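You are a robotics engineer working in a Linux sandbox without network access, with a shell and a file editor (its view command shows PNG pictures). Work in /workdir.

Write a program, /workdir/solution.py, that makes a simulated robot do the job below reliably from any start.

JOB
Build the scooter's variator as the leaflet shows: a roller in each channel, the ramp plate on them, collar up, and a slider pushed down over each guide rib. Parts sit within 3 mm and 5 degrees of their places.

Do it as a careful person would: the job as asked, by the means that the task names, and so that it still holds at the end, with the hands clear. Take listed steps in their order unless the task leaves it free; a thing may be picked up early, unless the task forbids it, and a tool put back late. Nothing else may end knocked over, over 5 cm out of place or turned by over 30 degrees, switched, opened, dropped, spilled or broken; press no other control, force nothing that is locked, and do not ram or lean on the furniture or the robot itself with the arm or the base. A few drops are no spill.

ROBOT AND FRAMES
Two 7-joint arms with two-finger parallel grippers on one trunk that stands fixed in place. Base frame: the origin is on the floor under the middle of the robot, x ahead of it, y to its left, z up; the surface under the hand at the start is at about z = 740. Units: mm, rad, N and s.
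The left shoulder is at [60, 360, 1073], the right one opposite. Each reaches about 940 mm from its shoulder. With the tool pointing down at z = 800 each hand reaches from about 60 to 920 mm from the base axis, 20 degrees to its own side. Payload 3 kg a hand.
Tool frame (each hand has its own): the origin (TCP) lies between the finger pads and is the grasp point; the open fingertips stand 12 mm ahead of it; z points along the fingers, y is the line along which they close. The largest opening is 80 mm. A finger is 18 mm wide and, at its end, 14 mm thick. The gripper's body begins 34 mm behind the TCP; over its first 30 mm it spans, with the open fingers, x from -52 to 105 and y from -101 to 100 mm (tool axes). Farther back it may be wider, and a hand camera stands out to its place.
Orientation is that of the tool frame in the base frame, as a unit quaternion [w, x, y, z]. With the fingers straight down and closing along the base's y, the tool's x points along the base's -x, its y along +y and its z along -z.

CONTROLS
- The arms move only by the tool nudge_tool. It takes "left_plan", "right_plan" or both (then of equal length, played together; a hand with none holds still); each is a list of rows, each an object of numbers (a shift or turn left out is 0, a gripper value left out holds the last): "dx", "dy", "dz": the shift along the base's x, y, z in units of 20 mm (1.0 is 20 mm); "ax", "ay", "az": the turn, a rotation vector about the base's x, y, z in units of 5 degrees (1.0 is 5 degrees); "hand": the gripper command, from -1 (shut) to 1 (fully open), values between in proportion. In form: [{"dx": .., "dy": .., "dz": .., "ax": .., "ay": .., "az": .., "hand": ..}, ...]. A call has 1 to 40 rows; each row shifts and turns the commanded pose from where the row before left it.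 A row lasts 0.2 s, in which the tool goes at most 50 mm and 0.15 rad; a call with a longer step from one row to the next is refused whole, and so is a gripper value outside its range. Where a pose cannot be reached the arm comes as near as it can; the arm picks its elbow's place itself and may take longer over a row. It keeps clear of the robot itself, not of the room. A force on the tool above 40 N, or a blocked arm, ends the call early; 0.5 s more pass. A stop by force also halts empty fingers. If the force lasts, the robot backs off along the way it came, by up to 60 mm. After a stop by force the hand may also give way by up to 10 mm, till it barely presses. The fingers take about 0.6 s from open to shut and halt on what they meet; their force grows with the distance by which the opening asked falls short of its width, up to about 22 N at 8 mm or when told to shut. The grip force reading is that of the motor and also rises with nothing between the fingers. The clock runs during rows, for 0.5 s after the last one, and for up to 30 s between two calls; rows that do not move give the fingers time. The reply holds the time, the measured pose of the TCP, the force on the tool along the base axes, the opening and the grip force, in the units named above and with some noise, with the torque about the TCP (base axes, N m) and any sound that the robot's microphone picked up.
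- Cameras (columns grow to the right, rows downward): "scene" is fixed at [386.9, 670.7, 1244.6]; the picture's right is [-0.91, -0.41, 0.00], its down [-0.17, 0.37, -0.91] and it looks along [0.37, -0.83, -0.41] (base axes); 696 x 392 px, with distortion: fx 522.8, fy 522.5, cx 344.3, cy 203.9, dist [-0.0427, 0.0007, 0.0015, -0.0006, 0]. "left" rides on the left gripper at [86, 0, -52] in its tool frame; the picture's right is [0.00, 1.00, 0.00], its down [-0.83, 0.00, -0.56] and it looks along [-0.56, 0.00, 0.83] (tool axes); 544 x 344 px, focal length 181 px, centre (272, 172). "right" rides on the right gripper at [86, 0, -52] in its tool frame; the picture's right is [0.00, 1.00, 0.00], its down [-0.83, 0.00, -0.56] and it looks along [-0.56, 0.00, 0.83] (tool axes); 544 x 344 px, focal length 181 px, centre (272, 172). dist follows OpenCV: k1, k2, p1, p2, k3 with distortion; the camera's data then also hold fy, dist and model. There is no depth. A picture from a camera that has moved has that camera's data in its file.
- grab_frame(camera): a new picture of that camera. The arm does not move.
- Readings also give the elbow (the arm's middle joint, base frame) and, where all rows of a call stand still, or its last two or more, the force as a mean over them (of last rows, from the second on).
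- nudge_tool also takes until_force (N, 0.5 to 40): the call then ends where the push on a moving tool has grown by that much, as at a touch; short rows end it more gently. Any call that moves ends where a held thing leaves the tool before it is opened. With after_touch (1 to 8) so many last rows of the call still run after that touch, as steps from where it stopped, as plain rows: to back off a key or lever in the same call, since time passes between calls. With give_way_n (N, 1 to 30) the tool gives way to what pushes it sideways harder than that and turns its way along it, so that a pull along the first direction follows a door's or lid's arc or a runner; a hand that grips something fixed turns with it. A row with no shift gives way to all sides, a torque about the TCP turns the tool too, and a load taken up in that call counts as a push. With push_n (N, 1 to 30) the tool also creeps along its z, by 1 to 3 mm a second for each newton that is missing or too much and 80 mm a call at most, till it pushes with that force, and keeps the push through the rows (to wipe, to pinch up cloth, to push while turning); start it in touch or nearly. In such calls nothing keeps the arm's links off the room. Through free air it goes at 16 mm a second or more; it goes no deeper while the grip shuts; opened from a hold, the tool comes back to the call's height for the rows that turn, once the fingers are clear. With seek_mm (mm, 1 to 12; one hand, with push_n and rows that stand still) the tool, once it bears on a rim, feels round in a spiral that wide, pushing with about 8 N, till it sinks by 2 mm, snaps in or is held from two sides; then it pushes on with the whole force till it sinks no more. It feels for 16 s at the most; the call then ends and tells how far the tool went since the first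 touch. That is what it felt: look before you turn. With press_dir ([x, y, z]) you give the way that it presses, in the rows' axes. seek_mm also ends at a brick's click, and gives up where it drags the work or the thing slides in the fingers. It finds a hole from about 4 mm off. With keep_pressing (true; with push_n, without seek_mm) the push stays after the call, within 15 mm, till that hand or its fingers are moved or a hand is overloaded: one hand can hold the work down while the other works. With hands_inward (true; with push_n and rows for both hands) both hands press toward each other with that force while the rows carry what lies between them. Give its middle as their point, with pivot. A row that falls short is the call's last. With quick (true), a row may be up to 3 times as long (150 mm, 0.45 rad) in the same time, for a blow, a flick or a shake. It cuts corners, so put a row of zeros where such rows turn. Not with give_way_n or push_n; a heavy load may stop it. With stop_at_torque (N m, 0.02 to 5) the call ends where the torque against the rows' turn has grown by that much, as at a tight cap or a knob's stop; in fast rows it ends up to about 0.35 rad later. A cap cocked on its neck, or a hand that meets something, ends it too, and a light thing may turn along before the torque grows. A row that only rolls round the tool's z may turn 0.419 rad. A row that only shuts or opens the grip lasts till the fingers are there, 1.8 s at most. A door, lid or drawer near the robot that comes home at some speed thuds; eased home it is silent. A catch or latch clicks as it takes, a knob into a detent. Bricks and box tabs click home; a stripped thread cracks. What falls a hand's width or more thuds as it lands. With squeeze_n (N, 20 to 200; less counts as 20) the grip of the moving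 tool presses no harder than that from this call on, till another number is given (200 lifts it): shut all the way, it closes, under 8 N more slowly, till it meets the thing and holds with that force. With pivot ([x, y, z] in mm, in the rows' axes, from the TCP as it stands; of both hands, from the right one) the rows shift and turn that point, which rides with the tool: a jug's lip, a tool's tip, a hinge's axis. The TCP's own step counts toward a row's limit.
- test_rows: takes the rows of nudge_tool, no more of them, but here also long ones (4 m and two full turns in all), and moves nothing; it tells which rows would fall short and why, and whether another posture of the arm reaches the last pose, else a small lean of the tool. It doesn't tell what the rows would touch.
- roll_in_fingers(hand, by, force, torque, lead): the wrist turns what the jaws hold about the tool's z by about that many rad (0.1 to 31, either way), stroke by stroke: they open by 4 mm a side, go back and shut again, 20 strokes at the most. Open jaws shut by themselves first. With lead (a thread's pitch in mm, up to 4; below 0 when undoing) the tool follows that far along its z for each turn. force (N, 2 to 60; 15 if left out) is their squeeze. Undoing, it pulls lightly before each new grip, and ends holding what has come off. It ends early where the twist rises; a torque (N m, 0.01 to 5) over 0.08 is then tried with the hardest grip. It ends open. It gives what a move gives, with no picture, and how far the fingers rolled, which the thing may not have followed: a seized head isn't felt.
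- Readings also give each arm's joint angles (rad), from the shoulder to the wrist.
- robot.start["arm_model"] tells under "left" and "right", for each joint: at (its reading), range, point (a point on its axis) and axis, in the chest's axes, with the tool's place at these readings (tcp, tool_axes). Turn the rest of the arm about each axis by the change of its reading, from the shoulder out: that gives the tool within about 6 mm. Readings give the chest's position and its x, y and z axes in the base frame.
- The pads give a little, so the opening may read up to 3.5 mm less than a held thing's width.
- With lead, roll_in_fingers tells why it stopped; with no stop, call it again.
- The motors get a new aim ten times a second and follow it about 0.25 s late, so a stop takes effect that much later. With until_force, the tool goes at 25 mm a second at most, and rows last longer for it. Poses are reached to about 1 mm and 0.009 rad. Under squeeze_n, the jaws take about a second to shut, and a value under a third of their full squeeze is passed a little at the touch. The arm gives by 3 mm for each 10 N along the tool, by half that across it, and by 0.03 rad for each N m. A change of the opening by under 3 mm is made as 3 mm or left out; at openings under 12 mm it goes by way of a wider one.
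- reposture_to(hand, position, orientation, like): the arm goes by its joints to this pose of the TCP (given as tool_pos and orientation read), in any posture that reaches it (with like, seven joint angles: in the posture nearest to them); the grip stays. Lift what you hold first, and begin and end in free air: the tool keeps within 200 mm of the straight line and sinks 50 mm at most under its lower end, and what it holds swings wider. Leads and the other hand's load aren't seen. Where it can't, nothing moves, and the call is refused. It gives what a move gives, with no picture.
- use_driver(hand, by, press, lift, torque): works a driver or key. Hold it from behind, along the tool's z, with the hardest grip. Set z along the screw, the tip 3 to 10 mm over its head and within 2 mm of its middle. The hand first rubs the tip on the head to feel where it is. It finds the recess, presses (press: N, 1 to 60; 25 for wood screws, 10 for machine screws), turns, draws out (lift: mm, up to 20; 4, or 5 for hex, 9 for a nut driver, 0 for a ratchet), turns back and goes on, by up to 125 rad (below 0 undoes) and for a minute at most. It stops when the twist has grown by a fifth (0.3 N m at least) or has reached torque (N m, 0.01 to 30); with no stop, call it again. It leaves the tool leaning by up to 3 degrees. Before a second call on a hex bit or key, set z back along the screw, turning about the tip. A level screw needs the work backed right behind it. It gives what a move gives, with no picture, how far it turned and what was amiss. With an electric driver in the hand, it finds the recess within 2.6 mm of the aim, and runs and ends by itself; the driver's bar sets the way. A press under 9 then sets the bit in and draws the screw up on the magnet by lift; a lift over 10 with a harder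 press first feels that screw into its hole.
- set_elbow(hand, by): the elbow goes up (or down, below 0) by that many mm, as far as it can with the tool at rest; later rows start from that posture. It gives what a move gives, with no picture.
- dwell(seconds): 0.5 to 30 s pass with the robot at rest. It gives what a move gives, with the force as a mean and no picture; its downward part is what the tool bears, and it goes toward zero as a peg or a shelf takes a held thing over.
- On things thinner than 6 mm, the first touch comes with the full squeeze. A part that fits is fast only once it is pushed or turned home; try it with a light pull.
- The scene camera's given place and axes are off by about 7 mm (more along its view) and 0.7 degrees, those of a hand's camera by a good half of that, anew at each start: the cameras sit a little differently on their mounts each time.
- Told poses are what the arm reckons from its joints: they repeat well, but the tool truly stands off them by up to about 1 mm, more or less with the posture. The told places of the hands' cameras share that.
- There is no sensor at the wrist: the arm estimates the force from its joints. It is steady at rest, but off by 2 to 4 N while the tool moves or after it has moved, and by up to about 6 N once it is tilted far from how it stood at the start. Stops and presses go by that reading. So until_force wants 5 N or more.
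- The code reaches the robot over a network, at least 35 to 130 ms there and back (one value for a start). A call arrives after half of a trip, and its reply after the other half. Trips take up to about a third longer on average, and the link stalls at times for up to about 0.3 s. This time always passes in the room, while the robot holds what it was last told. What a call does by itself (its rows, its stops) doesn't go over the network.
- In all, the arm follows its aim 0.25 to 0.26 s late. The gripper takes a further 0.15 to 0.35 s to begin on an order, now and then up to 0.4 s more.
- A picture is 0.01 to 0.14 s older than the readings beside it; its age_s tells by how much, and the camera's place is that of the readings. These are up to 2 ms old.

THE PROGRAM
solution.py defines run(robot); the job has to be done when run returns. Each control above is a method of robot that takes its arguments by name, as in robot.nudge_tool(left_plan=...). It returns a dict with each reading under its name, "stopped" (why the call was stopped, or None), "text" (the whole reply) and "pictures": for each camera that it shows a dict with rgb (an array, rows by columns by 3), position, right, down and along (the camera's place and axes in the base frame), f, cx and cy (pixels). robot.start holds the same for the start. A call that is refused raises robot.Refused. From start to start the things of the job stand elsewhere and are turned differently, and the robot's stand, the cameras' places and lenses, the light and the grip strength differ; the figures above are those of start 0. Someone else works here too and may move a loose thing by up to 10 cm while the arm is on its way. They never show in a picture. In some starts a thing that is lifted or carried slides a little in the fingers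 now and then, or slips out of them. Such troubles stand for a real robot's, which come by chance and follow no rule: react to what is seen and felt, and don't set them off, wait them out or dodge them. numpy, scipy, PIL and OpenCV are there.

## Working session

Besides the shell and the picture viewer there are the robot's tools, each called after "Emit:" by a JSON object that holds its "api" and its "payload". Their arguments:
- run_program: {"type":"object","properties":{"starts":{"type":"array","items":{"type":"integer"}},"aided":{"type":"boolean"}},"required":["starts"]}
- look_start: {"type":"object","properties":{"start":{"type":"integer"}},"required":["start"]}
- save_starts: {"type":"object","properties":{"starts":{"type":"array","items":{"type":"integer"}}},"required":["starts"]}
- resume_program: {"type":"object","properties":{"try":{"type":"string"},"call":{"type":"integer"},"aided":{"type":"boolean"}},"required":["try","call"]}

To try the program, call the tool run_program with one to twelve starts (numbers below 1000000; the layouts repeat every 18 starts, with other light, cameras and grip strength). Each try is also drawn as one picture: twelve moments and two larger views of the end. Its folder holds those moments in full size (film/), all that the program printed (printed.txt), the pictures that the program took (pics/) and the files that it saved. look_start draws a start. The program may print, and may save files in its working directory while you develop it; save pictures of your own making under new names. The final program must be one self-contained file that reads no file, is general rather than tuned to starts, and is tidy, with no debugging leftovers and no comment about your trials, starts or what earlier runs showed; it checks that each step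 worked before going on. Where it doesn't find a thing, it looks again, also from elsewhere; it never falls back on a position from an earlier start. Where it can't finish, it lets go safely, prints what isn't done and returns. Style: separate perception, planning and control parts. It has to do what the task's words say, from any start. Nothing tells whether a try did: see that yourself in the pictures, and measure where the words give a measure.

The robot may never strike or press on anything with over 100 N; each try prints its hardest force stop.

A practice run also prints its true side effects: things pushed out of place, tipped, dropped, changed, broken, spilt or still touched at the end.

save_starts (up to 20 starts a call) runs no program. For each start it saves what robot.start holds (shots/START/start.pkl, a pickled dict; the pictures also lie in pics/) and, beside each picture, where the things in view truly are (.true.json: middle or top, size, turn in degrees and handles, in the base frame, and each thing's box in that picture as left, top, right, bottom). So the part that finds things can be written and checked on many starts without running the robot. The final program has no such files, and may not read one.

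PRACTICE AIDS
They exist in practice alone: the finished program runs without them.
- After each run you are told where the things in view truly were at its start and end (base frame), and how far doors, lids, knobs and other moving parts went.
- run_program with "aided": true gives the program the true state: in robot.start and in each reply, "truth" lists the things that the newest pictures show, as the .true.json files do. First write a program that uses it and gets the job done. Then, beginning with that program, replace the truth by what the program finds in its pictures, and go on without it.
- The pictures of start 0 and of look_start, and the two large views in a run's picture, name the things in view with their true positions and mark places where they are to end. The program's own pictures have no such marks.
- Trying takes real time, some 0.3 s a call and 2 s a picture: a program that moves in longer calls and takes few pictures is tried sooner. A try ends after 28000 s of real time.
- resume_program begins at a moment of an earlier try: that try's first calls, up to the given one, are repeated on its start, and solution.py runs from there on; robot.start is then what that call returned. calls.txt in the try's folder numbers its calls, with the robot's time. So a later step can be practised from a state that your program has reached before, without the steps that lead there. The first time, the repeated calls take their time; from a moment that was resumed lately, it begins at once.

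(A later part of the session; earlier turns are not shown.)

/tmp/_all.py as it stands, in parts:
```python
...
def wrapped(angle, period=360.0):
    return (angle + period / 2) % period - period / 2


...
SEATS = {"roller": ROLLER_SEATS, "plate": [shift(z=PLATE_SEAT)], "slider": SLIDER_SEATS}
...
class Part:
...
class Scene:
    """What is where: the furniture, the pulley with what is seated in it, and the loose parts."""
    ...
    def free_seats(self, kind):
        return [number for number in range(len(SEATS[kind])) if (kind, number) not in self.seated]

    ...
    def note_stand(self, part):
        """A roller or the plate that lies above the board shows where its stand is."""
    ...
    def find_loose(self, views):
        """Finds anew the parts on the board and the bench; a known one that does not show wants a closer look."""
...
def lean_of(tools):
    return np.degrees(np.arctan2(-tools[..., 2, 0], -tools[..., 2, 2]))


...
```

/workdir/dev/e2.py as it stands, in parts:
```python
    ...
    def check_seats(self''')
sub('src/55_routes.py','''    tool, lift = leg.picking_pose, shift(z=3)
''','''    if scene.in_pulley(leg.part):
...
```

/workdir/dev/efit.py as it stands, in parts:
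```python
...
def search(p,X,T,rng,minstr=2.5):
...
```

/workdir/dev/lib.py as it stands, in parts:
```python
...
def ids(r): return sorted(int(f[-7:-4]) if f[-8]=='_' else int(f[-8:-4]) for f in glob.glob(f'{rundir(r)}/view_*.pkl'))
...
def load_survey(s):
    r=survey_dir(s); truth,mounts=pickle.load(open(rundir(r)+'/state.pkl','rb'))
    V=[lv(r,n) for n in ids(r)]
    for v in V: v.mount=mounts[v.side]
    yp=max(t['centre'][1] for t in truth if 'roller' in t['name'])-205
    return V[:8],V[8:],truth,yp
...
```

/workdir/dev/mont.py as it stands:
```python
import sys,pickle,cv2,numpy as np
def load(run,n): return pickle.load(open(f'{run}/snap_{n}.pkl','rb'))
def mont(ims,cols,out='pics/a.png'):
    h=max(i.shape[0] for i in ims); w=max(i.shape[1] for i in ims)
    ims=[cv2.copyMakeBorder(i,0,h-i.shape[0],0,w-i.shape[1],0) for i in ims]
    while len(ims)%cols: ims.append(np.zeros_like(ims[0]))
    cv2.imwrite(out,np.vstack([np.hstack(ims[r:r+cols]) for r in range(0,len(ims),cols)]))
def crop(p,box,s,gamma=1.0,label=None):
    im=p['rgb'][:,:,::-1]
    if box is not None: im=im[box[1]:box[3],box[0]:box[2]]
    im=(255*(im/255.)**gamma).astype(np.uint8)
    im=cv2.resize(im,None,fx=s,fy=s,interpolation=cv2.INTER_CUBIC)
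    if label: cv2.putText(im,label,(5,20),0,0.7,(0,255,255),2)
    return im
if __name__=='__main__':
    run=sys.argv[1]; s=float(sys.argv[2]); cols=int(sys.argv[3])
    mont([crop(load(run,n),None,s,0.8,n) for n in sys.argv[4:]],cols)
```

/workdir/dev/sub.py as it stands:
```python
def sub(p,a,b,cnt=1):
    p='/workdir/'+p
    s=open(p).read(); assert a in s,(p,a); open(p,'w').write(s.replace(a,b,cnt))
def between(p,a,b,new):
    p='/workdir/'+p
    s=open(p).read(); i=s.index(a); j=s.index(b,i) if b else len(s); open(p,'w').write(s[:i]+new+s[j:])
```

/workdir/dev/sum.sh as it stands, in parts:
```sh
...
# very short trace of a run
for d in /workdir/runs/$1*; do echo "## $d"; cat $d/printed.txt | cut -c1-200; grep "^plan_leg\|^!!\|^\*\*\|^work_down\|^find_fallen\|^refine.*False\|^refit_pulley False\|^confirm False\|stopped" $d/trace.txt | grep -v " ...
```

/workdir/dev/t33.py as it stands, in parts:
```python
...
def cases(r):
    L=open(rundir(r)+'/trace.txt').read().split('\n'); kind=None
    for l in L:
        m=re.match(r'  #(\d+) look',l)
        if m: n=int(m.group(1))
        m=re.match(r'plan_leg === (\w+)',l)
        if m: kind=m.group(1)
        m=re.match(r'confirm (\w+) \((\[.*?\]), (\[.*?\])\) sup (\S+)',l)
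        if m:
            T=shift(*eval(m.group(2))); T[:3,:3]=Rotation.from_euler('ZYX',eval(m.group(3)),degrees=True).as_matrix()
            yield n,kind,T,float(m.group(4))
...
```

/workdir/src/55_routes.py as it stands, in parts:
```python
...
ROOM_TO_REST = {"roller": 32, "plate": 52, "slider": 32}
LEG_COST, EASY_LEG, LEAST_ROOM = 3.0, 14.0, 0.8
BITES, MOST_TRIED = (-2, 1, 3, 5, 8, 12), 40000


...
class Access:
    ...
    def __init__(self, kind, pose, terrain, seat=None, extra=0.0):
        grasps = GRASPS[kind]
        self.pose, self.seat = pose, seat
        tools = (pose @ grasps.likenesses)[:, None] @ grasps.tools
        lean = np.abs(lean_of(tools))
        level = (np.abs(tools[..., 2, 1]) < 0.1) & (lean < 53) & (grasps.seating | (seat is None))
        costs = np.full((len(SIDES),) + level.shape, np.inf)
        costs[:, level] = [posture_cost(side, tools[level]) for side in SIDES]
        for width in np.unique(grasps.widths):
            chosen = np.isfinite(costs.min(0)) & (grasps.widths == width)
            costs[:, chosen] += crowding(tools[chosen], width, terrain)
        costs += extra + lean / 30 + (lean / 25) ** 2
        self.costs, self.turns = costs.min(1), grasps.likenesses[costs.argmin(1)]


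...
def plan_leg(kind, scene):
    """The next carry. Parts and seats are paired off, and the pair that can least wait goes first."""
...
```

Emit:
{"api": "run_program", "payload": {"starts": [19,20,22,24,27,30,32,33], "aided": true}}

```text
start 19: the program ran to its end; ended at 592 s after 317 calls; force stops 0; side effects: none; picture: runs/031_start19/film.png
truly, at the start (base frame, mm): roller weight middle [799.0, 205.0, 768.0], turned -90.0 degrees; roller weight middle [799.0, 150.0, 768.0], turned -90.0 degrees; roller weight middle [799.0, 95.0, 768.0], turned -90.0 degrees; roller weight middle [719.0, 205.0, 768.0], turned -90.0 degrees; roller weight middle [719.0, 150.0, 768.0], turned -90.0 degrees; roller weight middle [719.0, 95.0, 768.0], turned -90.0 degrees; ramp plate middle [804.0, -165.0, 771.0], turned -50.0 degrees; guide slider middle [887.0, 160.0, 762.0], turned -137.0 degrees; guide slider middle [635.0, -151.0, 762.0], turned -41.0 degrees; guide slider middle [693.0, -251.0, 762.0], turned -14.0 degrees; variator pulley middle [769.0, 0.0, 799.0], turned -90.0 degrees; variator board middle [744.0, 0.0, 780.0], turned -90.0 degrees
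truly, at the end (base frame, mm): ramp plate middle [769.0, 0.0, 814.0], turned -89.0 degrees; guide slider middle [787.0, 33.0, 810.0], turned 61.0 degrees; guide slider middle [787.0, -33.0, 810.0], turned -60.0 degrees; guide slider middle [730.0, -1.0, 810.0], turned -180.0 degrees
The variator is built.
calls 317 real 658 cpu 84

start 20: the program ran to its end; ended at 618 s after 316 calls; force stops 0; side effects: none; picture: runs/031_start20/film.png
truly, at the start (base frame, mm): roller weight middle [799.0, 155.0, 768.0], turned -90.0 degrees; roller weight middle [799.0, 100.0, 768.0], turned -90.0 degrees; roller weight middle [799.0, 45.0, 768.0], turned -90.0 degrees; roller weight middle [719.0, 155.0, 768.0], turned -90.0 degrees; roller weight middle [719.0, 100.0, 768.0], turned -90.0 degrees; roller weight middle [719.0, 45.0, 768.0], turned -90.0 degrees; ramp plate middle [804.0, -215.0, 771.0], turned -50.0 degrees; guide slider middle [799.0, -318.0, 762.0], turned -16.0 degrees; guide slider middle [760.0, 112.0, 762.0], turned -16.0 degrees; guide slider middle [659.0, -213.0, 762.0], turned -144.0 degrees; variator pulley middle [769.0, -50.0, 799.0], turned -90.0 degrees
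truly, at the end (base frame, mm): ramp plate middle [769.0, -50.0, 814.0], turned 29.0 degrees; guide slider middle [788.0, -17.0, 810.0], turned 59.0 degrees; guide slider middle [730.0, -49.0, 810.0], turned 179.0 degrees; guide slider middle [787.0, -83.0, 810.0], turned -62.0 degrees
The variator is built.
calls 316 real 637 cpu 83

start 22: the program ran to its end; ended at 641 s after 342 calls; force stops 0; side effects: none; picture: runs/031_start22/film.png
truly, at the start (base frame, mm): roller weight middle [799.0, 255.0, 768.0], turned -90.0 degrees; roller weight middle [799.0, 200.0, 768.0], turned -90.0 degrees; roller weight middle [799.0, 145.0, 768.0], turned -90.0 degrees; roller weight middle [719.0, 255.0, 768.0], turned -90.0 degrees; roller weight middle [719.0, 200.0, 768.0], turned -90.0 degrees; roller weight middle [719.0, 145.0, 768.0], turned -90.0 degrees; ramp plate middle [804.0, -115.0, 771.0], turned -50.0 degrees; guide slider middle [600.0, 133.0, 762.0], turned 133.0 degrees; guide slider middle [682.0, -176.0, 762.0], turned 41.0 degrees; guide slider middle [771.0, -21.0, 762.0], turned 22.0 degrees; variator pulley middle [769.0, 50.0, 799.0], turned -90.0 degrees; variator board middle [744.0, 50.0, 780.0], turned -90.0 degrees
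truly, at the end (base frame, mm): ramp plate middle [769.0, 49.0, 814.0], turned -91.0 degrees; guide slider middle [789.0, 81.0, 810.0], turned 60.0 degrees; guide slider middle [731.0, 50.0, 810.0], turned 179.0 degrees; guide slider middle [788.0, 16.0, 810.0], turned -62.0 degrees
The variator is built.
calls 342 real 683 cpu 77

start 24: the program ran to its end; ended at 1038 s after 511 calls; force stops 0; side effects: none; picture: runs/031_start24/film.png
truly, at the start (base frame, mm): roller weight middle [799.0, 155.0, 768.0], turned -90.0 degrees; roller weight middle [799.0, 100.0, 768.0], turned -90.0 degrees; roller weight middle [799.0, 45.0, 768.0], turned -90.0 degrees; roller weight middle [719.0, 155.0, 768.0], turned -90.0 degrees; roller weight middle [719.0, 100.0, 768.0], turned -90.0 degrees; roller weight middle [719.0, 45.0, 768.0], turned -90.0 degrees; ramp plate middle [804.0, -215.0, 771.0], turned -50.0 degrees; guide slider middle [691.0, -53.0, 762.0], turned 131.0 degrees; guide slider middle [621.0, 117.0, 762.0], turned -10.0 degrees; guide slider middle [620.0, -311.0, 762.0], turned -130.0 degrees; variator pulley middle [769.0, -50.0, 799.0], turned -90.0 degrees; variator board middle [744.0, -50.0, 780.0], turned -90.0 degrees
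truly, at the end (base frame, mm): ramp plate middle [769.0, -49.0, 814.0], turned -83.0 degrees; guide slider middle [731.0, -54.0, 810.0], turned -173.0 degrees; guide slider middle [783.0, -15.0, 810.0], turned 67.0 degrees; guide slider middle [792.0, -80.0, 810.0], turned -53.0 degrees
Setback: the roller slipped out of the fingers.
Setback: the slider slipped out of the fingers.
Setback: the slider slipped out of the fingers.
Setback: the slider is no longer where it was.
The variator is built.
calls 511 real 948 cpu 120

start 27: the program ran to its end; ended at 796 s after 398 calls; force stops 0; side effects: none; picture: runs/031_start27/film.png
truly, at the start (base frame, mm): roller weight middle [799.0, 205.0, 768.0], turned -90.0 degrees; roller weight middle [799.0, 150.0, 768.0], turned -90.0 degrees; roller weight middle [799.0, 95.0, 768.0], turned -90.0 degrees; roller weight middle [719.0, 205.0, 768.0], turned -90.0 degrees; roller weight middle [719.0, 150.0, 768.0], turned -90.0 degrees; roller weight middle [719.0, 95.0, 768.0], turned -90.0 degrees; ramp plate middle [804.0, -165.0, 771.0], turned -50.0 degrees; guide slider middle [676.0, 25.0, 762.0], turned -31.0 degrees; guide slider middle [617.0, -256.0, 762.0], turned -175.0 degrees; guide slider middle [699.0, -161.0, 762.0], turned 8.0 degrees; variator pulley middle [769.0, 0.0, 799.0], turned -90.0 degrees; variator board middle [744.0, 0.0, 780.0], turned -90.0 degrees
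truly, at the end (base frame, mm): ramp plate middle [769.0, 0.0, 814.0], turned -91.0 degrees; guide slider middle [788.0, 33.0, 810.0], turned 59.0 degrees; guide slider middle [787.0, -33.0, 810.0], turned -61.0 degrees; guide slider middle [730.0, 0.0, 810.0], turned 180.0 degrees
Setback: the slider slipped out of the fingers.
The variator is built.
calls 398 real 764 cpu 96

start 30: the program ran to its end; ended at 600 s after 317 calls; force stops 0; side effects: none; picture: runs/031_start30/film.png
truly, at the start (base frame, mm): roller weight middle [799.0, 155.0, 768.0], turned -90.0 degrees; roller weight middle [799.0, 100.0, 768.0], turned -90.0 degrees; roller weight middle [799.0, 45.0, 768.0], turned -90.0 degrees; roller weight middle [719.0, 155.0, 768.0], turned -90.0 degrees; roller weight middle [719.0, 100.0, 768.0], turned -90.0 degrees; roller weight middle [719.0, 45.0, 768.0], turned -90.0 degrees; ramp plate middle [804.0, -215.0, 771.0], turned -50.0 degrees; guide slider middle [868.0, 68.0, 762.0], turned 10.0 degrees; guide slider middle [721.0, -187.0, 762.0], turned -164.0 degrees; guide slider middle [821.0, -308.0, 762.0], turned -154.0 degrees; variator pulley middle [769.0, -50.0, 799.0], turned -90.0 degrees; variator board middle [744.0, -50.0, 780.0], turned -90.0 degrees
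truly, at the end (base frame, mm): ramp plate middle [769.0, -50.0, 814.0], turned -92.0 degrees; guide slider middle [788.0, -84.0, 810.0], turned -61.0 degrees; guide slider middle [789.0, -18.0, 810.0], turned 59.0 degrees; guide slider middle [732.0, -50.0, 810.0], turned 178.0 degrees
The variator is built.
calls 317 real 614 cpu 73

start 32: the program ran to its end; ended at 679 s after 350 calls; force stops 0; side effects: none; picture: runs/031_start32/film.png
truly, at the start (base frame, mm): roller weight middle [799.0, 205.0, 768.0], turned -90.0 degrees; roller weight middle [799.0, 150.0, 768.0], turned -90.0 degrees; roller weight middle [799.0, 95.0, 768.0], turned -90.0 degrees; roller weight middle [719.0, 205.0, 768.0], turned -90.0 degrees; roller weight middle [719.0, 150.0, 768.0], turned -90.0 degrees; roller weight middle [719.0, 95.0, 768.0], turned -90.0 degrees; ramp plate middle [804.0, -165.0, 771.0], turned -50.0 degrees; guide slider middle [643.0, -150.0, 762.0], turned 60.0 degrees; guide slider middle [640.0, -199.0, 762.0], turned 47.0 degrees; guide slider middle [644.0, -263.0, 762.0], turned -60.0 degrees; variator pulley middle [769.0, 0.0, 799.0], turned -90.0 degrees; variator board middle [744.0, 0.0, 780.0], turned -90.0 degrees
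truly, at the end (base frame, mm): ramp plate middle [769.0, 0.0, 814.0], turned -90.0 degrees; guide slider middle [788.0, 32.0, 810.0], turned 60.0 degrees; guide slider middle [730.0, -1.0, 810.0], turned -180.0 degrees; guide slider middle [788.0, -33.0, 810.0], turned -60.0 degrees
The variator is built.
calls 350 real 686 cpu 92

start 33: the program ran to its end; ended at 685 s after 358 calls; force stops 0; side effects: none; picture: runs/031_start33/film.png
truly, at the start (base frame, mm): roller weight middle [799.0, 55.0, 768.0], turned -90.0 degrees; roller weight middle [799.0, 0.0, 768.0], turned -90.0 degrees; roller weight middle [799.0, -55.0, 768.0], turned -90.0 degrees; roller weight middle [719.0, 55.0, 768.0], turned -90.0 degrees; roller weight middle [719.0, 0.0, 768.0], turned -90.0 degrees; roller weight middle [719.0, -55.0, 768.0], turned -90.0 degrees; ramp plate middle [804.0, -315.0, 771.0], turned -50.0 degrees; guide slider middle [686.0, -102.0, 762.0], turned -46.0 degrees; guide slider middle [662.0, -164.0, 762.0], turned 121.0 degrees; guide slider middle [632.0, -332.0, 762.0], turned -29.0 degrees; variator pulley middle [769.0, -150.0, 799.0], turned -90.0 degrees
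truly, at the end (base frame, mm): ramp plate middle [769.0, -150.0, 814.0], turned 31.0 degrees; guide slider middle [789.0, -183.0, 810.0], turned -59.0 degrees; guide slider middle [731.0, -151.0, 810.0], turned 179.0 degrees; guide slider middle [788.0, -116.0, 810.0], turned 61.0 degrees
Setback: the slider is no longer where it was.
The variator is built.
calls 358 real 720 cpu 96
```

```bash
cd /workdir; grep "^plan_leg\|^!!\|^refit_pulley\|^work_down\|stopped\|^find_fallen" runs/031_start24/trace.txt | grep -v "!! assemble" | sed 's/plan_leg === //; s/-0\.0/0/g; s/, 0\.0/, 0/g; s/aside 0 //; s/way \[[-0. ]*\]//; s/the force on the tool changed by as much as was asked//' | cut -c1-180; cd dev; cat > chk.py <<'E'
from lib import *
for d in sorted(sum((glob.glob(f'/workdir/runs/{a}*') for a in sys.argv[1:]),[])):
    r=os.path.basename(d)[1:3]+'_'+d.split('start')[1]; best=None; yaws=[]
    for n in ids(r):
        T=pickle.load(open(f'{d}/view_{n:03d}.pkl','rb'))['truth']
        p=[t for t in T if t['name']=='variator pulley']; R=[t for t in T if 'roller' in t['name']]
        if p: yaws.append(p[0]['yaw']); P=p[0]
        if len(R)==6 and p: best=(n,R,P)
    n,R,P=best; out=[]
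    for t in R:
        o=np.array(t['centre'])-P['centre']; a=np.degrees(np.arctan2(o[1],o[0])); ch=P['yaw']+60*round((a-P['yaw'])/60)
        out.append((round(float(np.hypot(*o[:2])),1),int(t['centre'][2]),round(float(wrapped(t['yaw']-ch,180))),t['tilt']))
    print(r,n,'/',ids(r)[-1],'pulley yaw',sorted(set(yaws)),out)
E
timeout 500 python chk.py 030 031
```

```text
roller left w14 from ([799.2, 101.4, 767.5], [88.4, 0, 0]) seat 5 cost 10.8 lean -0->40 target [794. -36. 803.]  (3.8s)
refit_pulley True ([769.4, -49.3, 754.2], [60.2, 0, 0]) sup 0.59 
refit_pulley True ([768.9, -48.9, 753.4], [67.7, 0, 0]) sup 0.68 (3.0s)
roller right w14 from ([719.0, 156.5, 767.5], [90.9, 0, 0]) seat 3 cost 9.9 lean 25->0 target [773. -76. 803.]  (3.4s)
refit_pulley True ([769.0, -50.2, 754.5], [67.4, 0, 0]) sup 0.68 
roller left w14 from ([798.9, 46.2, 767.6], [90.0, 0, 0]) seat 0 cost 11.3 lean 10->5 target [765. -23. 805.]  (2.8s)
refit_pulley True ([768.9, -49.3, 753.6], [67.7, 0, 0]) sup 0.66 (1.5s)
roller right w14 from ([719.2, 101.4, 767.6], [90.6, 0, 0]) seat 2 cost 10.2 lean 10->0 target [747. -66. 804.]  (2.0s)
refit_pulley True ([769.2, -50.5, 755.1], [67.5, 0, 0]) sup 0.69 
roller left w14 from ([799.1, 156.5, 767.7], [89.5, 0, 0]) seat 1 cost 9.7 lean -0->5 target [744. -40. 806.]  
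  #179 t341.5 l n16 d[-49.9, -191.3, 47.8]   -> [762.0, 13.7, 843.4] F[0.9, 0.1, 0] gap 0.0 22.6 j3 0.3 stopped in row 12 (left hand): the held thing left the tool 
!! aim_at_seat the roller slipped out of the fingers
refit_pulley True ([768.9, -48.4, 753.3], [67.8, 0, 0]) sup 0.72 (3.0s)
roller right w14 from ([719.3, 46.3, 767.3], [89.7, 0, 0]) seat 4 cost 9.6 lean 0->-0 target [794. -59. 804.]  
refit_pulley True ([769.1, -50.6, 755.2], [67.4, 0, 0]) sup 0.65 
roller right w14 from ([737.2, 17.2, 763.4], [137.0, 0, 0]) seat 1 cost 9.4 lean 5->0 target [744. -40. 806.]  
refit_pulley True ([768.7, -50.5, 754.8], [67.5, 0, 0]) sup 0.61 
refit_pulley True ([768.8, -50.8, 754.6], [67.5, 0, 0]) sup 0.77 (2.8s)
plate right w28 from ([804.2, -215.9, 764.4], [100.1, 0, 0]) seat 0 cost 4.9 lean -0->-0 target [769. -51. 807.]  
refit_pulley True ([769.3, -50.8, 754.6], [67.3, 0, 0]) sup 0.58 
  #269 t523.8 r n13 d[0.0, 0, -8.0]  {'until_force': 6} -> [769.8, -50.5, 825.7] F[-0.7, 0.5, 0] gap 27.7 28.3 j3 0.1 stopped in row 9 (right hand):  
work_down True [0.6 0.3 0.4] 
refit_pulley True ([769.4, -50.7, 754.5], [67.5, 0, 0]) sup 0.56 (3.0s)
slider right w17 from ([691.0, -51.3, 761.8], [130.6, 0, 0]) seat 1 cost 9.2 lean -15->-15 target [731. -56. 811.]  
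refit_pulley True ([768.6, -50.9, 754.1], [67.3, 0, 0]) sup 0.63 (1.7s)
work_down True [ 0.4  0.4 -0.1] 
slider right w17 from ([621.3, 118.5, 762.2], [-10.4, 0, 0]) seat 0 cost 6.1 lean 8->8 target [783. -16. 810.]  
refit_pulley True ([770.0, -50.1, 754.7], [67.6, 0, 0]) sup 0.60 (1.9s)
work_down True [-0.  -0.4 -1.3] 
slider right w17 from ([619.5, -312.1, 763.2], [-129.9, 0, 0]) seat 2 cost 5.3 lean -0->0 target [793. -81. 811.]  
  #336 t646.2 r n24 d[173.6, 232.1, 67.5]   -> [690.2, -218.4, 791.6] F[-1.1, 1.0, 1.0] gap 0.0 21.8 j3 0.3 stopped in row 11 (right hand): the held thing left the tool 
!! aim_at_seat the slider slipped out of the fingers
refit_pulley True ([768.8, -50.4, 754.4], [66.9, 0, 0]) sup 0.70 (3.4s)
slider right w17 from ([665.7, -252.4, 763.1], [-108.8, 0, 0]) seat 2 cost 5.3 lean -0->0 target [792. -81. 811.]  
  #381 t748.9 r n20 d[126.3, 171.9, 67.7]   -> [691.8, -217.2, 793.2] F[-1.2, 0.7, 1.7] gap 0.0 22.1 j3 0.6 stopped in row 6 (right hand): the held thing left the tool 
!! aim_at_seat the slider slipped out of the fingers
refit_pulley True ([768.7, -50.5, 754.0], [66.9, 0, 0]) sup 0.72 (3.3s)
slider right w17 from ([669.6, -247.1, 763.2], [-106.6, 0, 0]) seat 2 cost 5.2 lean -0->0 target [792. -81. 810.]  
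refit_pulley True ([768.7, -50.5, 754.5], [66.9, 0, 0]) sup 0.68 (3.1s)
slider right w17 from ([624.8, -188.2, 759.3], [-103.1, -90.0, 0]) seat None cost 20.3 lean -45->45 target [616. -11. 762.]  (5.9s)
slider right w17 from ([614.0, -12.0, 763.2], [179.8, 0, 0]) seat 2 cost 5.2 lean 0->-0 target [792. -81. 811.]  
refit_pulley True ([769.3, -50.6, 755.0], [66.8, 0, 0]) sup 0.56 (1.8s)
work_down True [ 0.2  0.5 -0.9] 
refit_pulley True ([769.0, -50.5, 754.3], [66.9, 0, 0]) sup 0.67 (3.2s)
30_13 488 / 488 pulley yaw [-90.0, -89.0, -88.0] [(25.9, 798, 0, 90), (26.4, 798, 0, 90), (26.9, 798, 0, 90), (25.0, 798, 2, 90), (25.6, 798, 0, 90), (26.0, 798, 0, 90)]
30_17 267 / 591 pulley yaw [-90.0] [(25.6, 798, -1, 90), (26.0, 798, 0, 90), (25.6, 798, -2, 90), (27.0, 798, 0, 90), (26.9, 798, 0, 90), (25.6, 798, -1, 90)]
30_7 337 / 337 pulley yaw [-91.0, -90.0] [(26.1, 798, 0, 90), (25.9, 798, 0, 90), (26.4, 798, -1, 90), (26.4, 798, 0, 90), (26.0, 798, 0, 90), (27.0, 798, 0, 90)]
30_8 546 / 546 pulley yaw [-91.0, -90.0] [(26.4, 798, 1, 90), (25.0, 798, 0, 90), (25.9, 798, -1, 90), (26.4, 798, 0, 90), (26.9, 798, 0, 90), (26.0, 798, 1, 90)]
31_19 316 / 316 pulley yaw [-90.0, -89.0] [(25.9, 798, 1, 90), (26.0, 798, -1, 90), (26.4, 798, 2, 90), (26.0, 798, 0, 90), (25.6, 798, -1, 90), (26.4, 798, 0, 90)]
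31_20 263 / 315 pulley yaw [-91.0, -90.0] [(26.4, 798, 1, 90), (26.9, 798, 0, 90), (26.4, 798, 0, 90), (27.0, 798, 0, 90), (26.0, 798, -1, 90), (26.4, 798, 0, 90)]
31_22 270 / 341 pulley yaw [-92.0, -90.0] [(26.0, 798, 0, 90), (26.1, 798, 1, 90), (26.0, 798, 0, 90), (26.4, 798, 0, 90), (26.4, 798, 0, 90), (26.4, 798, 0, 90)]
31_24 510 / 510 pulley yaw [-90.0, -83.0, -82.0] [(27.3, 798, 2, 90), (25.8, 798, 0, 90), (26.2, 798, 0, 90), (26.2, 798, 0, 90), (25.8, 798, 0, 90), (26.0, 798, 0, 90)]
31_27 396 / 396 pulley yaw [-91.0, -90.0] [(26.0, 798, 0, 90), (26.4, 798, 0, 90), (25.0, 798, 1, 90), (25.6, 798, 0, 90), (25.9, 798, 3, 90), (26.9, 798, -2, 90)]
31_30 315 / 315 pulley yaw [-91.0, -90.0] [(26.4, 798, 2, 90), (27.3, 798, 0, 90), (26.1, 798, 0, 90), (25.9, 798, 0, 90), (26.0, 798, 0, 90), (27.0, 798, 0, 90)]
31_32 349 / 349 pulley yaw [-91.0, -90.0] [(26.4, 798, 0, 90), (26.1, 798, -1, 90), (26.4, 798, -1, 90), (26.4, 798, -1, 90), (26.0, 798, 1, 90), (26.0, 798, 0, 90)]
31_33 357 / 357 pulley yaw [-90.0, -89.0] [(26.8, 798, 0, 90), (26.0, 798, -3, 90), (26.4, 798, -2, 90), (26.0, 798, -3, 90), (25.6, 798, 0, 90), (25.9, 798, 0, 90)]
```

View /workdir/start0/pics/000_scene.png

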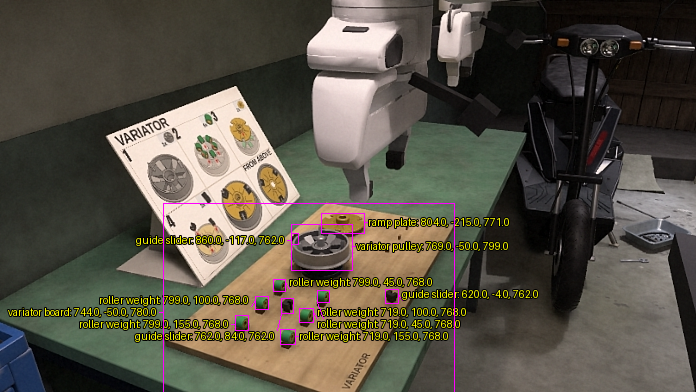

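```bash
cd /workdir; sed -n '/plan_leg/,$p' runs/031_start24/trace.txt | head -32 | cut -c1-230; echo; sed -n '/plan_leg/,$p' runs/029_start13/trace.txt | head -32 | cut -c1-230; grep -h "^plan_leg === roller" runs/03[01]*/trace.txt | grep -v "seat None" | sed 's/.*lean \(.*\)->\(.*\) target.*/\2/' | sort -n | uniq -c
```

```text
plan_leg === roller left w14 aside 0 from ([799.2, 101.4, 767.5], [88.4, -0.0, 0.0]) seat 5 cost 10.8 lean -0->40 target [794. -36. 803.] way [0. 0. 0.] (3.8s)
  #80 t143.0 r n16 d[-234.8, 46.9, 270.7]   -> [440.2, -300.2, 1059.7] F[-0.9, 1.7, 0.6] gap 80.0 0.1 j3 0.5  
  #81 t148.7 l n22 d[359.3, -199.3, -254.0] [20.0]  -> [799.0, 100.7, 807.3] F[0.9, -0.7, 0.3] gap 19.8 0.1 j3 0.5  
  #83 look left [798.9 100.4 807.3] roll -91 lean 0 gap 19.8
confirm True ([798.6, 101.1, 767.5], [89.7, -0.0, 0.0]) sup 0.74 
  #84 t151.2 l n3 d[-0.4, 0.4, -11.8]  {'until_force': 8} -> [798.2, 100.9, 795.3] F[0.9, -0.1, -0.9] gap 19.8 0.1 j3 0.5  
  #85 t153.0 l n6 d[0.0, 0.0, -14.0]  {'until_force': 8} -> [797.9, 100.9, 781.1] F[0.9, 0.2, 0.2] gap 19.8 0.0 j3 0.5  
  #86 t154.6 l n3 d[0.0, 0.0, 0.0] [0.0]  -> [797.9, 100.9, 781.2] F[1.1, 0.2, 0.1] gap 13.5 28.0 j3 0.5  
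grip found ([798.6, 101.1, 767.5], [89.7, -0.0, 0.0]) held ([0.2, -0.0, 13.7], [180.0, 0.0, 180.0]) plan [-0.0, -0.0, 14.0] 
  #87 t156.6 l n7 d[0.0, 0.0, 15.0]  {'until_force': 7} -> [798.0, 101.0, 796.4] F[0.8, -0.4, -2.7] gap 13.5 28.3 j3 0.5  
  #88 t162.5 l n26 d[-11.5, -141.2, 72.9]   -> [786.6, -40.1, 869.3] F[1.5, 0.1, -2.7] gap 13.3 28.1 j3 -0.2  
  #90 look left [786.7 -40.1 869.4] roll 30 lean 40 gap 13.3
refit_pulley True ([769.4, -49.3, 754.2], [60.2, -0.0, 0.0]) sup 0.59 
aim_at_seat in hand ([0.3, -0.1, 13.0], [-1.4, 0.0, 1.9]) vs [0.2, -0.0, 13.7] sup 0.89 (1.6s)
  #91 t168.0 l n10 d[-0.8, 0.3, -49.8]  {'until_force': 8} -> [786.0, -40.5, 820.4] F[1.5, -1.2, -0.4] gap 13.5 28.1 j3 -0.3  
  #92 t169.0 l n2 d[-0.1, 0.4, -0.5]  {'until_force': 8} -> [786.0, -40.2, 820.2] F[1.5, -1.2, -0.4] gap 13.5 28.0 j3 -0.3  
  #93 t170.0 l n2 d[-0.6, -0.1, -0.4]  {'until_force': 8} -> [784.9, -39.6, 819.0] F[2.3, -0.1, -1.7] gap 13.5 27.8 j3 -0.3  
  #94 t171.0 l n2 d[1.6, 0.5, 0.3]  {'until_force': 8} -> [786.3, -39.9, 819.1] F[1.1, -1.5, -2.3] gap 13.5 27.8 j3 -0.3  
  #95 t171.9 l n2 d[-1.1, -0.4, 0.3]  {'until_force': 8} -> [785.7, -39.6, 819.1] F[0.2, -0.3, -1.5] gap 13.5 27.7 j3 -0.3  
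  #96 t173.9 l n7 d[0.0, 0.0, -5.0]  {'until_force': 8} -> [785.6, -39.7, 816.3] F[0.7, 1.7, 2.5] gap 13.3 27.8 j3 -0.3  
  #97 t176.0 l n3 d[0.0, 0.0, 0.0] [19.8]  -> [784.8, -40.6, 816.5] F[-0.5, -0.9, -1.0] gap 19.2 0.1 j3 -0.3  
  #98 t178.0 l n7 d[0.0, 0.0, 30.0]   -> [785.7, -39.8, 844.8] F[0.3, 0.4, -1.9] gap 19.4 0.0 j3 -0.2  
  #100 look left [785.8 -39.8 844.8] roll 30 lean 40 gap 19.4
fit_in_seat roller 5 ([0.0, 0.0, 0.0], [0.0, 0.0, 0.0]) sup 0.00 len 0 col 0.00 
  #101 t183.5 l n15 d[-1.9, 72.7, -14.6] [80.0]  -> [783.8, 33.1, 829.7] F[0.8, -0.4, -0.6] gap 79.4 0.1 j3 0.2  
  #103 look left [783.8  32.7 830.1] roll 75 lean -25 gap 79.4
  #104 t191.9 l n32 d[-63.1, -138.1, 0.1]   -> [721.2, -105.4, 830.2] F[0.9, -1.0, -1.7] gap 79.4 0.1 j3 0.4  
  #106 look left [ 721.2 -105.3  830.3] roll -150 lean -25 gap 79.4
refit_pulley True ([768.9, -48.9, 753.4], [67.7, -0.0, 0.0]) sup 0.68 (3.0s)
fit_in_seat plate 0 ([0.2, -0.5, 0.7], [-3.0, 0.4, 0.8]) sup 0.32 len 635 col 0.00 
fit_in_seat roller 0 ([0.2, 0.1, 0.2], [-1.7, -0.0, 1.0]) sup 0.45 len 141 col 0.00 
fit_in_seat roller 1 ([-0.2, 0.1, -0.1], [-2.1, -0.0, -0.0]) sup 0.08 len 19 col 0.00 

plan_leg === roller left w14 aside 0 from ([799.3, -5.8, 768.6], [89.1, -0.0, 0.0]) seat 4 cost 13.2 lean 25->-35 target [ 793. -114.  804.] way [0. 0. 0.] (4.0s)
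  #84 t153.4 r n29 d[-391.5, -33.6, 261.9]   -> [439.5, -299.2, 1061.1] F[-1.3, 0.8, -0.4] gap 80.1 0.0 j3 0.8  
** reposture #85 right [0.065, -0.497, 0.091, 2.595, 0.045, 1.038, 0.12] None
  #86 t161.5 l n22 d[358.9, -299.4, -253.1] [20.0]  -> [799.3, -0.5, 806.5] F[0.0, -0.9, 0.6] gap 19.6 0.1 j3 0.7  
  #88 look left [ 7.995e+02 -3.000e-01  8.067e+02] roll -91 lean 25 gap 19.6
confirm True ([799.1, -4.4, 768.9], [91.7, -0.0, 0.0]) sup 0.92 
  #89 t163.8 l n3 d[-0.4, 2.5, -10.0]  {'until_force': 8} -> [799.6, 2.8, 796.6] F[0.1, -0.8, 1.7] gap 19.6 0.1 j3 0.7  
  #90 t164.8 l n2 d[-0.4, -0.5, -0.1]  {'until_force': 8} -> [798.4, 2.5, 796.7] F[0.0, 0.1, 1.6] gap 19.6 0.1 j3 0.7  
  #91 t165.8 l n2 d[0.3, 0.3, -0.1]  {'until_force': 8} -> [798.3, 2.4, 796.5] F[0.0, 0.2, 1.6] gap 19.6 0.1 j3 0.7  
  #92 t166.8 l n2 d[0.4, -1.5, -0.0]  {'until_force': 8} -> [799.1, 0.5, 796.6] F[0.1, -0.4, 1.9] gap 19.6 0.1 j3 0.7  
  #93 t167.7 l n2 d[-0.1, 1.8, -0.1]  {'until_force': 8} -> [799.4, 2.8, 796.8] F[0.6, -1.3, 1.8] gap 19.6 0.1 j3 0.7  
  #94 t169.5 l n6 d[0.0, 0.0, -14.0]  {'until_force': 8} -> [799.0, 2.6, 782.0] F[0.6, 0.0, 1.3] gap 19.6 0.2 j3 0.7  
  #95 t171.1 l n3 d[0.0, 0.0, 0.0] [0.0]  -> [798.9, 2.6, 781.9] F[0.7, 0.0, 1.3] gap 13.1 23.1 j3 0.7  
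grip found ([799.1, -4.4, 768.9], [91.7, -0.0, 0.0]) held ([-0.8, -0.0, 14.8], [180.0, 0.0, 180.0]) plan [-0.0, -0.0, 15.0] 
  #96 t173.1 l n7 d[0.0, 0.0, 15.0]  {'until_force': 7} -> [799.0, 2.5, 797.3] F[0.2, -0.4, -0.1] gap 12.9 22.3 j3 0.7  
  #97 t180.7 l n35 d[-13.2, -113.0, 47.8]   -> [786.5, -110.2, 845.1] F[-1.1, -2.5, 0.5] gap 12.9 22.8 j3 0.6  
  #98 t182.1 l n4 d[-0.7, -0.3, -14.1]  {'until_force': 10} -> [785.6, -110.6, 830.5] F[-0.7, -1.5, 0.3] gap 12.9 23.1 j3 0.6  
  #100 look left [ 785.7 -110.5  830.5] roll 150 lean -35 gap 12.9
refit_pulley True ([768.4, -100.1, 754.0], [59.8, 0.0, 0.0]) sup 0.61 
aim_at_seat in hand ([-3.0, -0.2, 15.8], [-1.8, -0.1, 1.2]) vs [-0.8, -0.0, 14.8] sup 0.82 
  #101 t184.5 l n3 d[-0.1, 0.6, -9.2]  {'until_force': 8} -> [785.7, -109.7, 821.4] F[-0.4, 0.1, 1.3] gap 12.9 23.2 j3 0.6  
  #102 t185.5 l n2 d[-0.1, -0.2, -0.1]  {'until_force': 8} -> [785.4, -110.2, 821.6] F[-0.5, -0.1, 0.6] gap 12.9 23.3 j3 0.6  
  #103 t187.5 l n7 d[0.0, 0.0, -5.0]  {'until_force': 8} -> [785.4, -110.0, 816.9] F[-0.5, -1.5, 1.8] gap 12.9 23.0 j3 0.6  
  #104 t189.0 l n3 d[0.0, 0.0, 0.0] [19.4]  -> [785.6, -109.0, 817.0] F[-1.9, 0.8, 0.3] gap 18.5 0.1 j3 0.6  
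  #105 t191.0 l n7 d[0.0, 0.0, 30.0]   -> [785.5, -110.4, 846.6] F[-1.4, -2.2, -0.3] gap 19.0 0.1 j3 0.6  
  #107 look left [ 785.5 -110.4  846.5] roll 150 lean -35 gap 19.0
fit_in_seat roller 4 ([0.3, -1.3, -0.0], [-1.1, 0.0, 1.2]) sup 0.76 len 111 col 0.96 
plan_leg === roller left w14 aside 0 from ([799.0, 104.5, 768.8], [89.7, -0.0, 0.0]) seat 1 cost 10.4 lean -0->10 target [745. -86. 806.] way [0. 0. 0.] (2.9s)
  #108 t199.7 l n19 d[13.5, 208.4, -41.7]   -> [799.2, 98.0, 805.6] F[-1.4, 0.4, 1.2] gap 19.0 0.0 j3 0.5  
  #110 look left [799.3  98.  805.3] roll -90 lean -0 gap 19.0
confirm True ([798.8, 104.2, 768.6], [91.6, -0.0, -0.0]) sup 0.78 
  #111 t202.1 l n3 d[-0.2, -0.3, -12.0]  {'until_force': 8} -> [798.5, 98.1, 793.1] F[-1.0, -0.5, 1.0] gap 19.0 0.0 j3 0.5  
      1 -35
      1 -20
      4 -15
      4 -10
      4 -5
     18 -0
     21 0
     11 5
      4 10
      2 15
      1 20
      1 35
      4 40
```

```bash
cd /workdir/dev; cat > t60.py <<'E'
import re,glob,numpy as np
rows=[]
for f in sorted(glob.glob('/workdir/runs/0[23]*/trace.txt')):
    L=open(f).read().split('\n'); lean=None; prev=None
    for i,l in enumerate(L):
        m=re.search(r'plan_leg === (\w+).*lean (\S+)->(\S+) target \[.* (\d+)\.\]',l)
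        if m: lean=m.group(3); tz=m.group(4)
        m=re.match(r'  #.* d\[(.*?)\].*-> \[(.*?)\] F\[(.*?)\] gap (\S+)',l)
        if not m: continue
        d,p,F=(eval(m.group(k)) for k in (1,2,3))
        if d==(0,0,-5.0) and prev:
            m2=re.match(r'  #.* d\[(.*?)\] \[(.*?)\].*-> \[(.*?)\] F\[(.*?)\] gap (\S+)',L[i+1])
            if m2: rows.append((round(prev[0][2]-p[2],1),round(F[2]-prev[1][2],1),lean,round(float(m2.group(2))-float(m2.group(5)),1),f.split('/')[-2]))
        prev=(p,F)
rows.sort(); print(len(rows)); print(*rows[:16],sep='\n'); print(np.percentile([r[0] for r in rows],[10,50,90]))
rows.sort(key=lambda r:-r[3]); print(*rows[:10],sep='\n')
E
python t60.py
```

```text
130
(2.8, 4.0, '40', 0.6, '031_start24')
(3.5, -0.4, '-0', -0.4, '029_start7')
(3.5, 1.9, '-15', 0.5, '030_start7')
(3.5, 2.7, '40', 0.4, '030_start8')
(3.7, 0.1, '-0', 0.5, '022_start34')
(3.7, 3.9, '-15', 0.4, '031_start19')
(3.8, 1.4, '-5', 0.8, '030_start8')
(3.9, -1.8, '-0', -0.3, '031_start32')
(3.9, 0.0, '-10', 0.5, '030_start17')
(4.0, 0.0, '0', 0.4, '031_start20')
(4.1, -0.9, '5', 0.3, '031_start32')
(4.1, -0.7, '0', 0.4, '022_start34')
(4.1, -0.6, '-0', -0.4, '031_start30')
(4.1, -0.2, '5', -0.7, '022_start23')
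(4.1, -0.2, '5', 0.5, '030_start17')
(4.2, -0.5, '0', -0.3, '022_start23')
[4.1  4.75 5.2 ]
(4.7, -1.0, '35', 0.9, '030_start13')
(4.7, 1.2, '-35', 0.9, '029_start13')
(3.8, 1.4, '-5', 0.8, '030_start8')
(2.8, 4.0, '40', 0.6, '031_start24')
(4.2, -0.1, '0', 0.6, '031_start24')
(4.8, 1.4, '-10', 0.6, '022_start29')
(5.1, 0.1, '5', 0.6, '031_start24')
(5.1, 0.9, '0', 0.6, '031_start24')
(5.2, 1.5, '-0', 0.6, '021_start3')
(5.2, 1.9, '-0', 0.6, '020_start3')
```

```bash
cd /workdir/dev; cat > e4.py <<'E'
from sub import *
sub('src/55_routes.py','''(lean < 53) & (grasps.seating | (seat is None))''','''(lean < MOST_LEAN if seat is None else grasps.seating & (lean < SEATING_LEAN))''')
sub('src/55_routes.py','''LEG_COST, EASY_LEG, LEAST_ROOM = 3.0, 14.0, 0.8
''','''LEG_COST, EASY_LEG, LEAST_ROOM = 3.0, 14.0, 0.8
MOST_LEAN, SEATING_LEAN = 53.0, 28.0
''')
E
python e4.py; cat > t61.py <<'E'
from lib import *
for s in map(int,sys.argv[1:]):
    V,C,truth,yp=load_survey(s); sc=Scene(V); sc.find_loose(V); out=[]
    for p in sc.loose: sc.note_stand(p)
    for _ in range(25):
        kind=next((k for k in SEATS if sc.free_seats(k)),None)
        if not kind: break
        try: l=plan_leg(kind,sc)
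        except Setback as e: out.append('FAIL '+str(e)); break
        out.append(f"{kind[0]}{l.side[0]}{'-' if l.seat is None else l.seat}:{lean_of(l.picking_pose):.0f}>{lean_of(l.target@l.grasp):.0f}")
        sc.loose.remove(l.part)
        if l.seat is None: sc.loose.append(Part(kind,l.target,True))
        else: sc.seated[kind,l.seat]=SEATS[kind][l.seat]
    print(s,len(out),*out,flush=True)
E
timeout 570 python -u t61.py 0 1 2 3 4 5 6 7 8 > /tmp/o0 & timeout 570 python -u t61.py 9 10 11 12 13 14 15 16 17 > /tmp/o1; wait; cat /tmp/o0 /tmp/o1
```

```text
0 11 rl4:10>15 rr3:25>-0 rl0:0>10 rr5:5>-0 rl1:0>5 rr2:0>-0 pr0:0>-0 sr2:-15>-15 sr1:-0>-0 sl-:-0>-0 sr0:8>7
1 11 rl4:0>15 rl3:-0>10 rl5:0>10 rl2:-0>0 rl0:0>5 rl1:-0>-0 pr0:-6>-6 sr2:0>0 sl1:-0>0 sl-:23>22 sl0:-0>0
2 10 rl0:0>10 rl4:10>15 rr3:25>-0 rr5:5>-0 rl1:-0>5 rr2:-0>-0 pr0:0>0 sr0:8>7 sl1:0>0 sr2:-0>-0
3 10 rl4:10>15 rr3:25>0 rl0:-0>10 rr5:10>0 rl1:0>5 rr2:0>0 pr0:0>0 sl1:23>22 sr2:8>8 sr0:8>8
4 11 rl4:0>10 rl5:0>0 rl0:-0>5 rl3:0>0 rl1:0>-0 rl2:-0>5 pr0:6>6 sr1:0>0 sl0:-0>0 sr-:15>15 sl2:8>8
5 12 rl4:-0>-0 rl5:0>-0 rl0:0>5 rl3:-0>-0 rl2:0>-5 rl1:0>-0 pr0:12>12 sr1:-0>0 sl0:-0>-0 sr-:-0>-0 sl-:45>-45 sl2:8>7
6 10 rl4:5>20 rl0:0>10 rr5:15>-0 rl1:10>10 rr2:10>5 rr3:0>5 pr0:0>0 sr1:-23>-22 sr0:7>7 sr2:0>0
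7 11 rl2:5>-10 rl4:5>15 rr5:25>0 rr0:5>-0 rl1:0>5 rr3:-0>-0 pr0:-0>0 sr2:-23>-23 sr1:0>0 sr-:45>-45 sr0:8>7
8 12 rr0:5>5 rr1:-20>-0 rr4:-0>-0 rr2:0>-0 rr3:0>-0 rl-:20>-0 rr5:0>-5 pr0:-0>0 sr0:0>-0 sr1:-0>0 sr-:45>-45 sr2:-0>-0
9 10 rl4:-0>15 rl3:0>10 rl5:-0>-10 rl0:0>5 rl2:-0>-5 rl1:0>5 pr0:6>6 sl0:8>8 sr2:-0>0 sr1:0>0
10 13 rl4:-0>15 rl3:-0>5 rl5:0>-5 rl2:-0>-0 rl0:-0>-0 rl1:0>-0 pr0:6>6 sl2:15>15 sr1:0>-0 sr-:-36>-36 sr-:-0>-0 sl-:45>-45 sl0:-8>-8
11 12 rl4:0>15 rr5:20>-0 rl2:5>-10 rr0:5>0 rr3:-0>5 rl1:-0>5 pr0:-0>0 sr2:0>0 sr1:0>0 sl-:-26>-26 sr-:0>-0 sr0:8>7
12 11 rl5:10>25 rl3:0>25 rr0:25>0 rr4:5>-0 rl1:0>5 rr2:-0>-0 pr0:-0>-0 sr2:0>0 sr1:0>-0 sl-:30>30 sr0:8>7
13 13 rl4:10>-25 rl1:0>10 rr3:10>-0 rr5:0>-0 rr2:0>5 rl-:20>-0 rr0:0>-5 pr0:0>0 sr1:-7>-7 sr2:0>-0 sr-:-30>-30 sr-:-45>45 sr0:-0>-0
14 10 rl3:0>15 rl5:-0>15 rl4:-0>10 rl2:-0>-0 rl0:0>10 rl1:0>-0 pr0:6>6 sr2:-7>-7 sl0:0>-0 sr1:-0>-0
15 12 rr5:5>0 rr1:-0>0 rr3:0>0 rr2:-0>5 rl-:5>0 rr4:-0>0 rl-:-8>-8 rr0:-0>0 pr0:-0>0 sl1:22>22 sr2:-8>-7 sr0:-0>0
16 12 rl5:0>-5 rl4:0>0 rl3:-0>-0 rl1:0>0 rl0:-0>-0 rl2:-0>-0 pr0:6>6 sr1:0>-0 sl0:-0>-0 sl-:-26>-26 sr-:0>-0 sl2:8>8
17 14 rl4:5>15 rr3:25>-0 rr0:5>-0 rl1:-0>5 rr2:-0>-0 rl-:5>0 rr5:-0>-0 pr0:0>0 sr1:0>0 sl-:-0>-0 sl-:-0>-0 sr2:-0>-0 sr-:45>-45 sr0:8>7
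```

```bash
cd /workdir/dev; cat > t62.py <<'E'
import re,glob,numpy as np
rows=[]
for f in sorted(glob.glob('/workdir/runs/0[123]*/trace.txt')):
    L=open(f).read().split('\n')
    for i,l in enumerate(L):
        m=re.search(r'plan_leg === (\w+)',l)
        if m: kind=m.group(1)
        m=re.match(r'  #(\d+) look',l)
        if m: n=m.group(1)
        m=re.match(r'aim_at_seat in hand \((\[.*?\]), (\[.*?\])\) vs (\[.*?\]) sup (\S+)',l)
        if m:
            d=np.array(eval(m.group(1)))-eval(m.group(3))
            nxt=next((x for x in L[i:i+60] if x.startswith(('!!','plan_leg'))),'')
            rows.append((kind,round(float(np.linalg.norm(d)),1),d.round(1).tolist(),eval(m.group(2)),float(m.group(4)),f.split('/')[-2],n,nxt[:60] if nxt.startswith('!!') else ''))
for k in ('roller','plate','slider'):
    R=sorted([r for r in rows if r[0]==k],key=lambda r:-r[1]); D=np.array([r[2] for r in R])
    print(k,len(R),'mean',D.mean(0).round(2),'sd',D.std(0).round(2),'sup',np.percentile([r[4] for r in R],[5,25,50]))
    for r in R[:12]: print('   ',*r[1:])
E
python t62.py
```

```text
roller 144 mean [-0.47  0.02  0.13] sd [1.11 0.15 0.84] sup [0.4645 0.64   0.72  ]
    3.4 [-3.1, -0.1, 1.5] [-0.2, -0.0, -0.1] 0.8 031_start20 175 
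    3.0 [-2.5, 0.0, 1.7] [-1.2, 0.0, 0.7] 0.72 016_start0 156 
    3.0 [2.4, 0.5, -1.8] [2.8, -0.4, 0.0] 0.3 030_start13 142 
    3.0 [-2.3, 0.0, 2.0] [-0.1, 0.0, 0.2] 0.95 030_start8 273 
    3.0 [-2.5, 0.3, 1.7] [0.9, -0.0, 0.6] 0.78 031_start20 116 
    2.9 [-2.7, -0.0, 1.1] [0.1, -0.0, -0.1] 0.83 029_start13 172 
    2.9 [-2.4, 0.1, 1.6] [0.0, 0.0, 0.6] 0.8 029_start8 125 
    2.8 [-2.7, 0.0, 0.6] [0.3, 0.0, -0.6] 0.53 018_start3 220 
    2.7 [-2.2, 0.0, 1.5] [0.1, 0.0, 0.2] 0.86 022_start23 132 
    2.7 [-2.3, 0.0, 1.5] [0.4, -0.0, -0.1] 0.9 029_start8 160 
    2.7 [-0.9, -0.1, 2.5] [-0.5, 0.0, 0.3] 0.62 031_start27 135 
    2.7 [-0.7, 0.2, 2.6] [1.1, 0.0, -0.6] 0.7 031_start27 191 
plate 22 mean [-0.02  0.04 -0.02] sd [0.27 0.08 0.22] sup [0.5905 0.63   0.685 ]
    0.7 [0.6, -0.1, -0.3] [-0.2, -0.0, 0.0] 0.67 029_start7 266 
    0.5 [-0.4, 0.1, 0.2] [0.1, 0.1, 0.1] 0.69 021_start3 316 
    0.5 [-0.4, -0.1, 0.3] [0.2, -0.1, 0.0] 0.61 022_start29 224 
    0.5 [0.4, 0.1, -0.3] [0.3, -0.1, -0.1] 0.71 030_start7 221 
    0.5 [0.4, 0.0, -0.3] [0.4, 0.2, 0.4] 0.63 030_start8 433 
    0.5 [0.4, 0.1, -0.3] [0.0, 0.1, -0.0] 0.67 031_start22 232 
    0.4 [-0.3, -0.1, 0.3] [-0.1, -0.4, 0.1] 0.68 029_start13 235 
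    0.4 [-0.2, 0.0, 0.4] [-0.1, 0.2, -0.2] 0.59 029_start17 285 
    0.4 [0.2, -0.0, -0.3] [0.4, -0.2, 0.3] 0.75 031_start32 260 
    0.3 [-0.3, 0.1, 0.1] [-0.5, 0.0, -0.2] 0.6 016_start0 262 
    0.3 [-0.3, -0.0, -0.1] [0.2, -0.4, -0.1] 0.63 022_start28 217 
    0.3 [-0.1, -0.0, 0.3] [-0.4, -0.4, 0.1] 0.75 030_start13 355 
slider 69 mean [ 0.02  0.04 -0.64] sd [0.67 0.09 0.7 ] sup [0.338 0.49  0.62 ]
    3.1 [1.3, 0.3, -2.8] [0.6, 0.3, 0.5] 0.29 022_start29 249 
    2.7 [1.5, 0.1, -2.2] [-0.2, -0.9, -0.1] 0.67 031_start24 315 
    2.4 [-2.2, 0.1, 1.0] [1.2, 0.0, 0.9] 0.63 016_start0 343 
    2.1 [0.6, 0.1, -2.0] [0.9, -1.8, 0.8] 0.46 022_start28 267 
    2.1 [1.4, 0.0, -1.6] [-0.0, 0.7, -0.1] 0.73 029_start17 312 !! assemble the slider does not sit in its place
    2.0 [1.2, 0.0, -1.6] [-0.1, -1.6, 0.2] 0.81 030_start17 489 
    1.9 [0.9, 0.0, -1.7] [-0.3, 0.3, -0.1] 0.78 031_start32 333 
    1.8 [1.3, 0.2, -1.3] [-0.4, 0.3, -0.3] 0.42 031_start32 287 
    1.7 [0.8, 0.0, -1.5] [0.1, -2.4, 0.1] 0.31 022_start29 276 
    1.7 [1.1, 0.0, -1.3] [-0.2, 1.0, 0.4] 0.75 030_start13 470 
    1.7 [0.5, 0.1, -1.6] [0.2, 1.0, -0.8] 0.76 031_start22 260 
    1.7 [-0.3, 0.0, 1.7] [0.3, 1.6, 1.7] 0.75 031_start30 256 
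```

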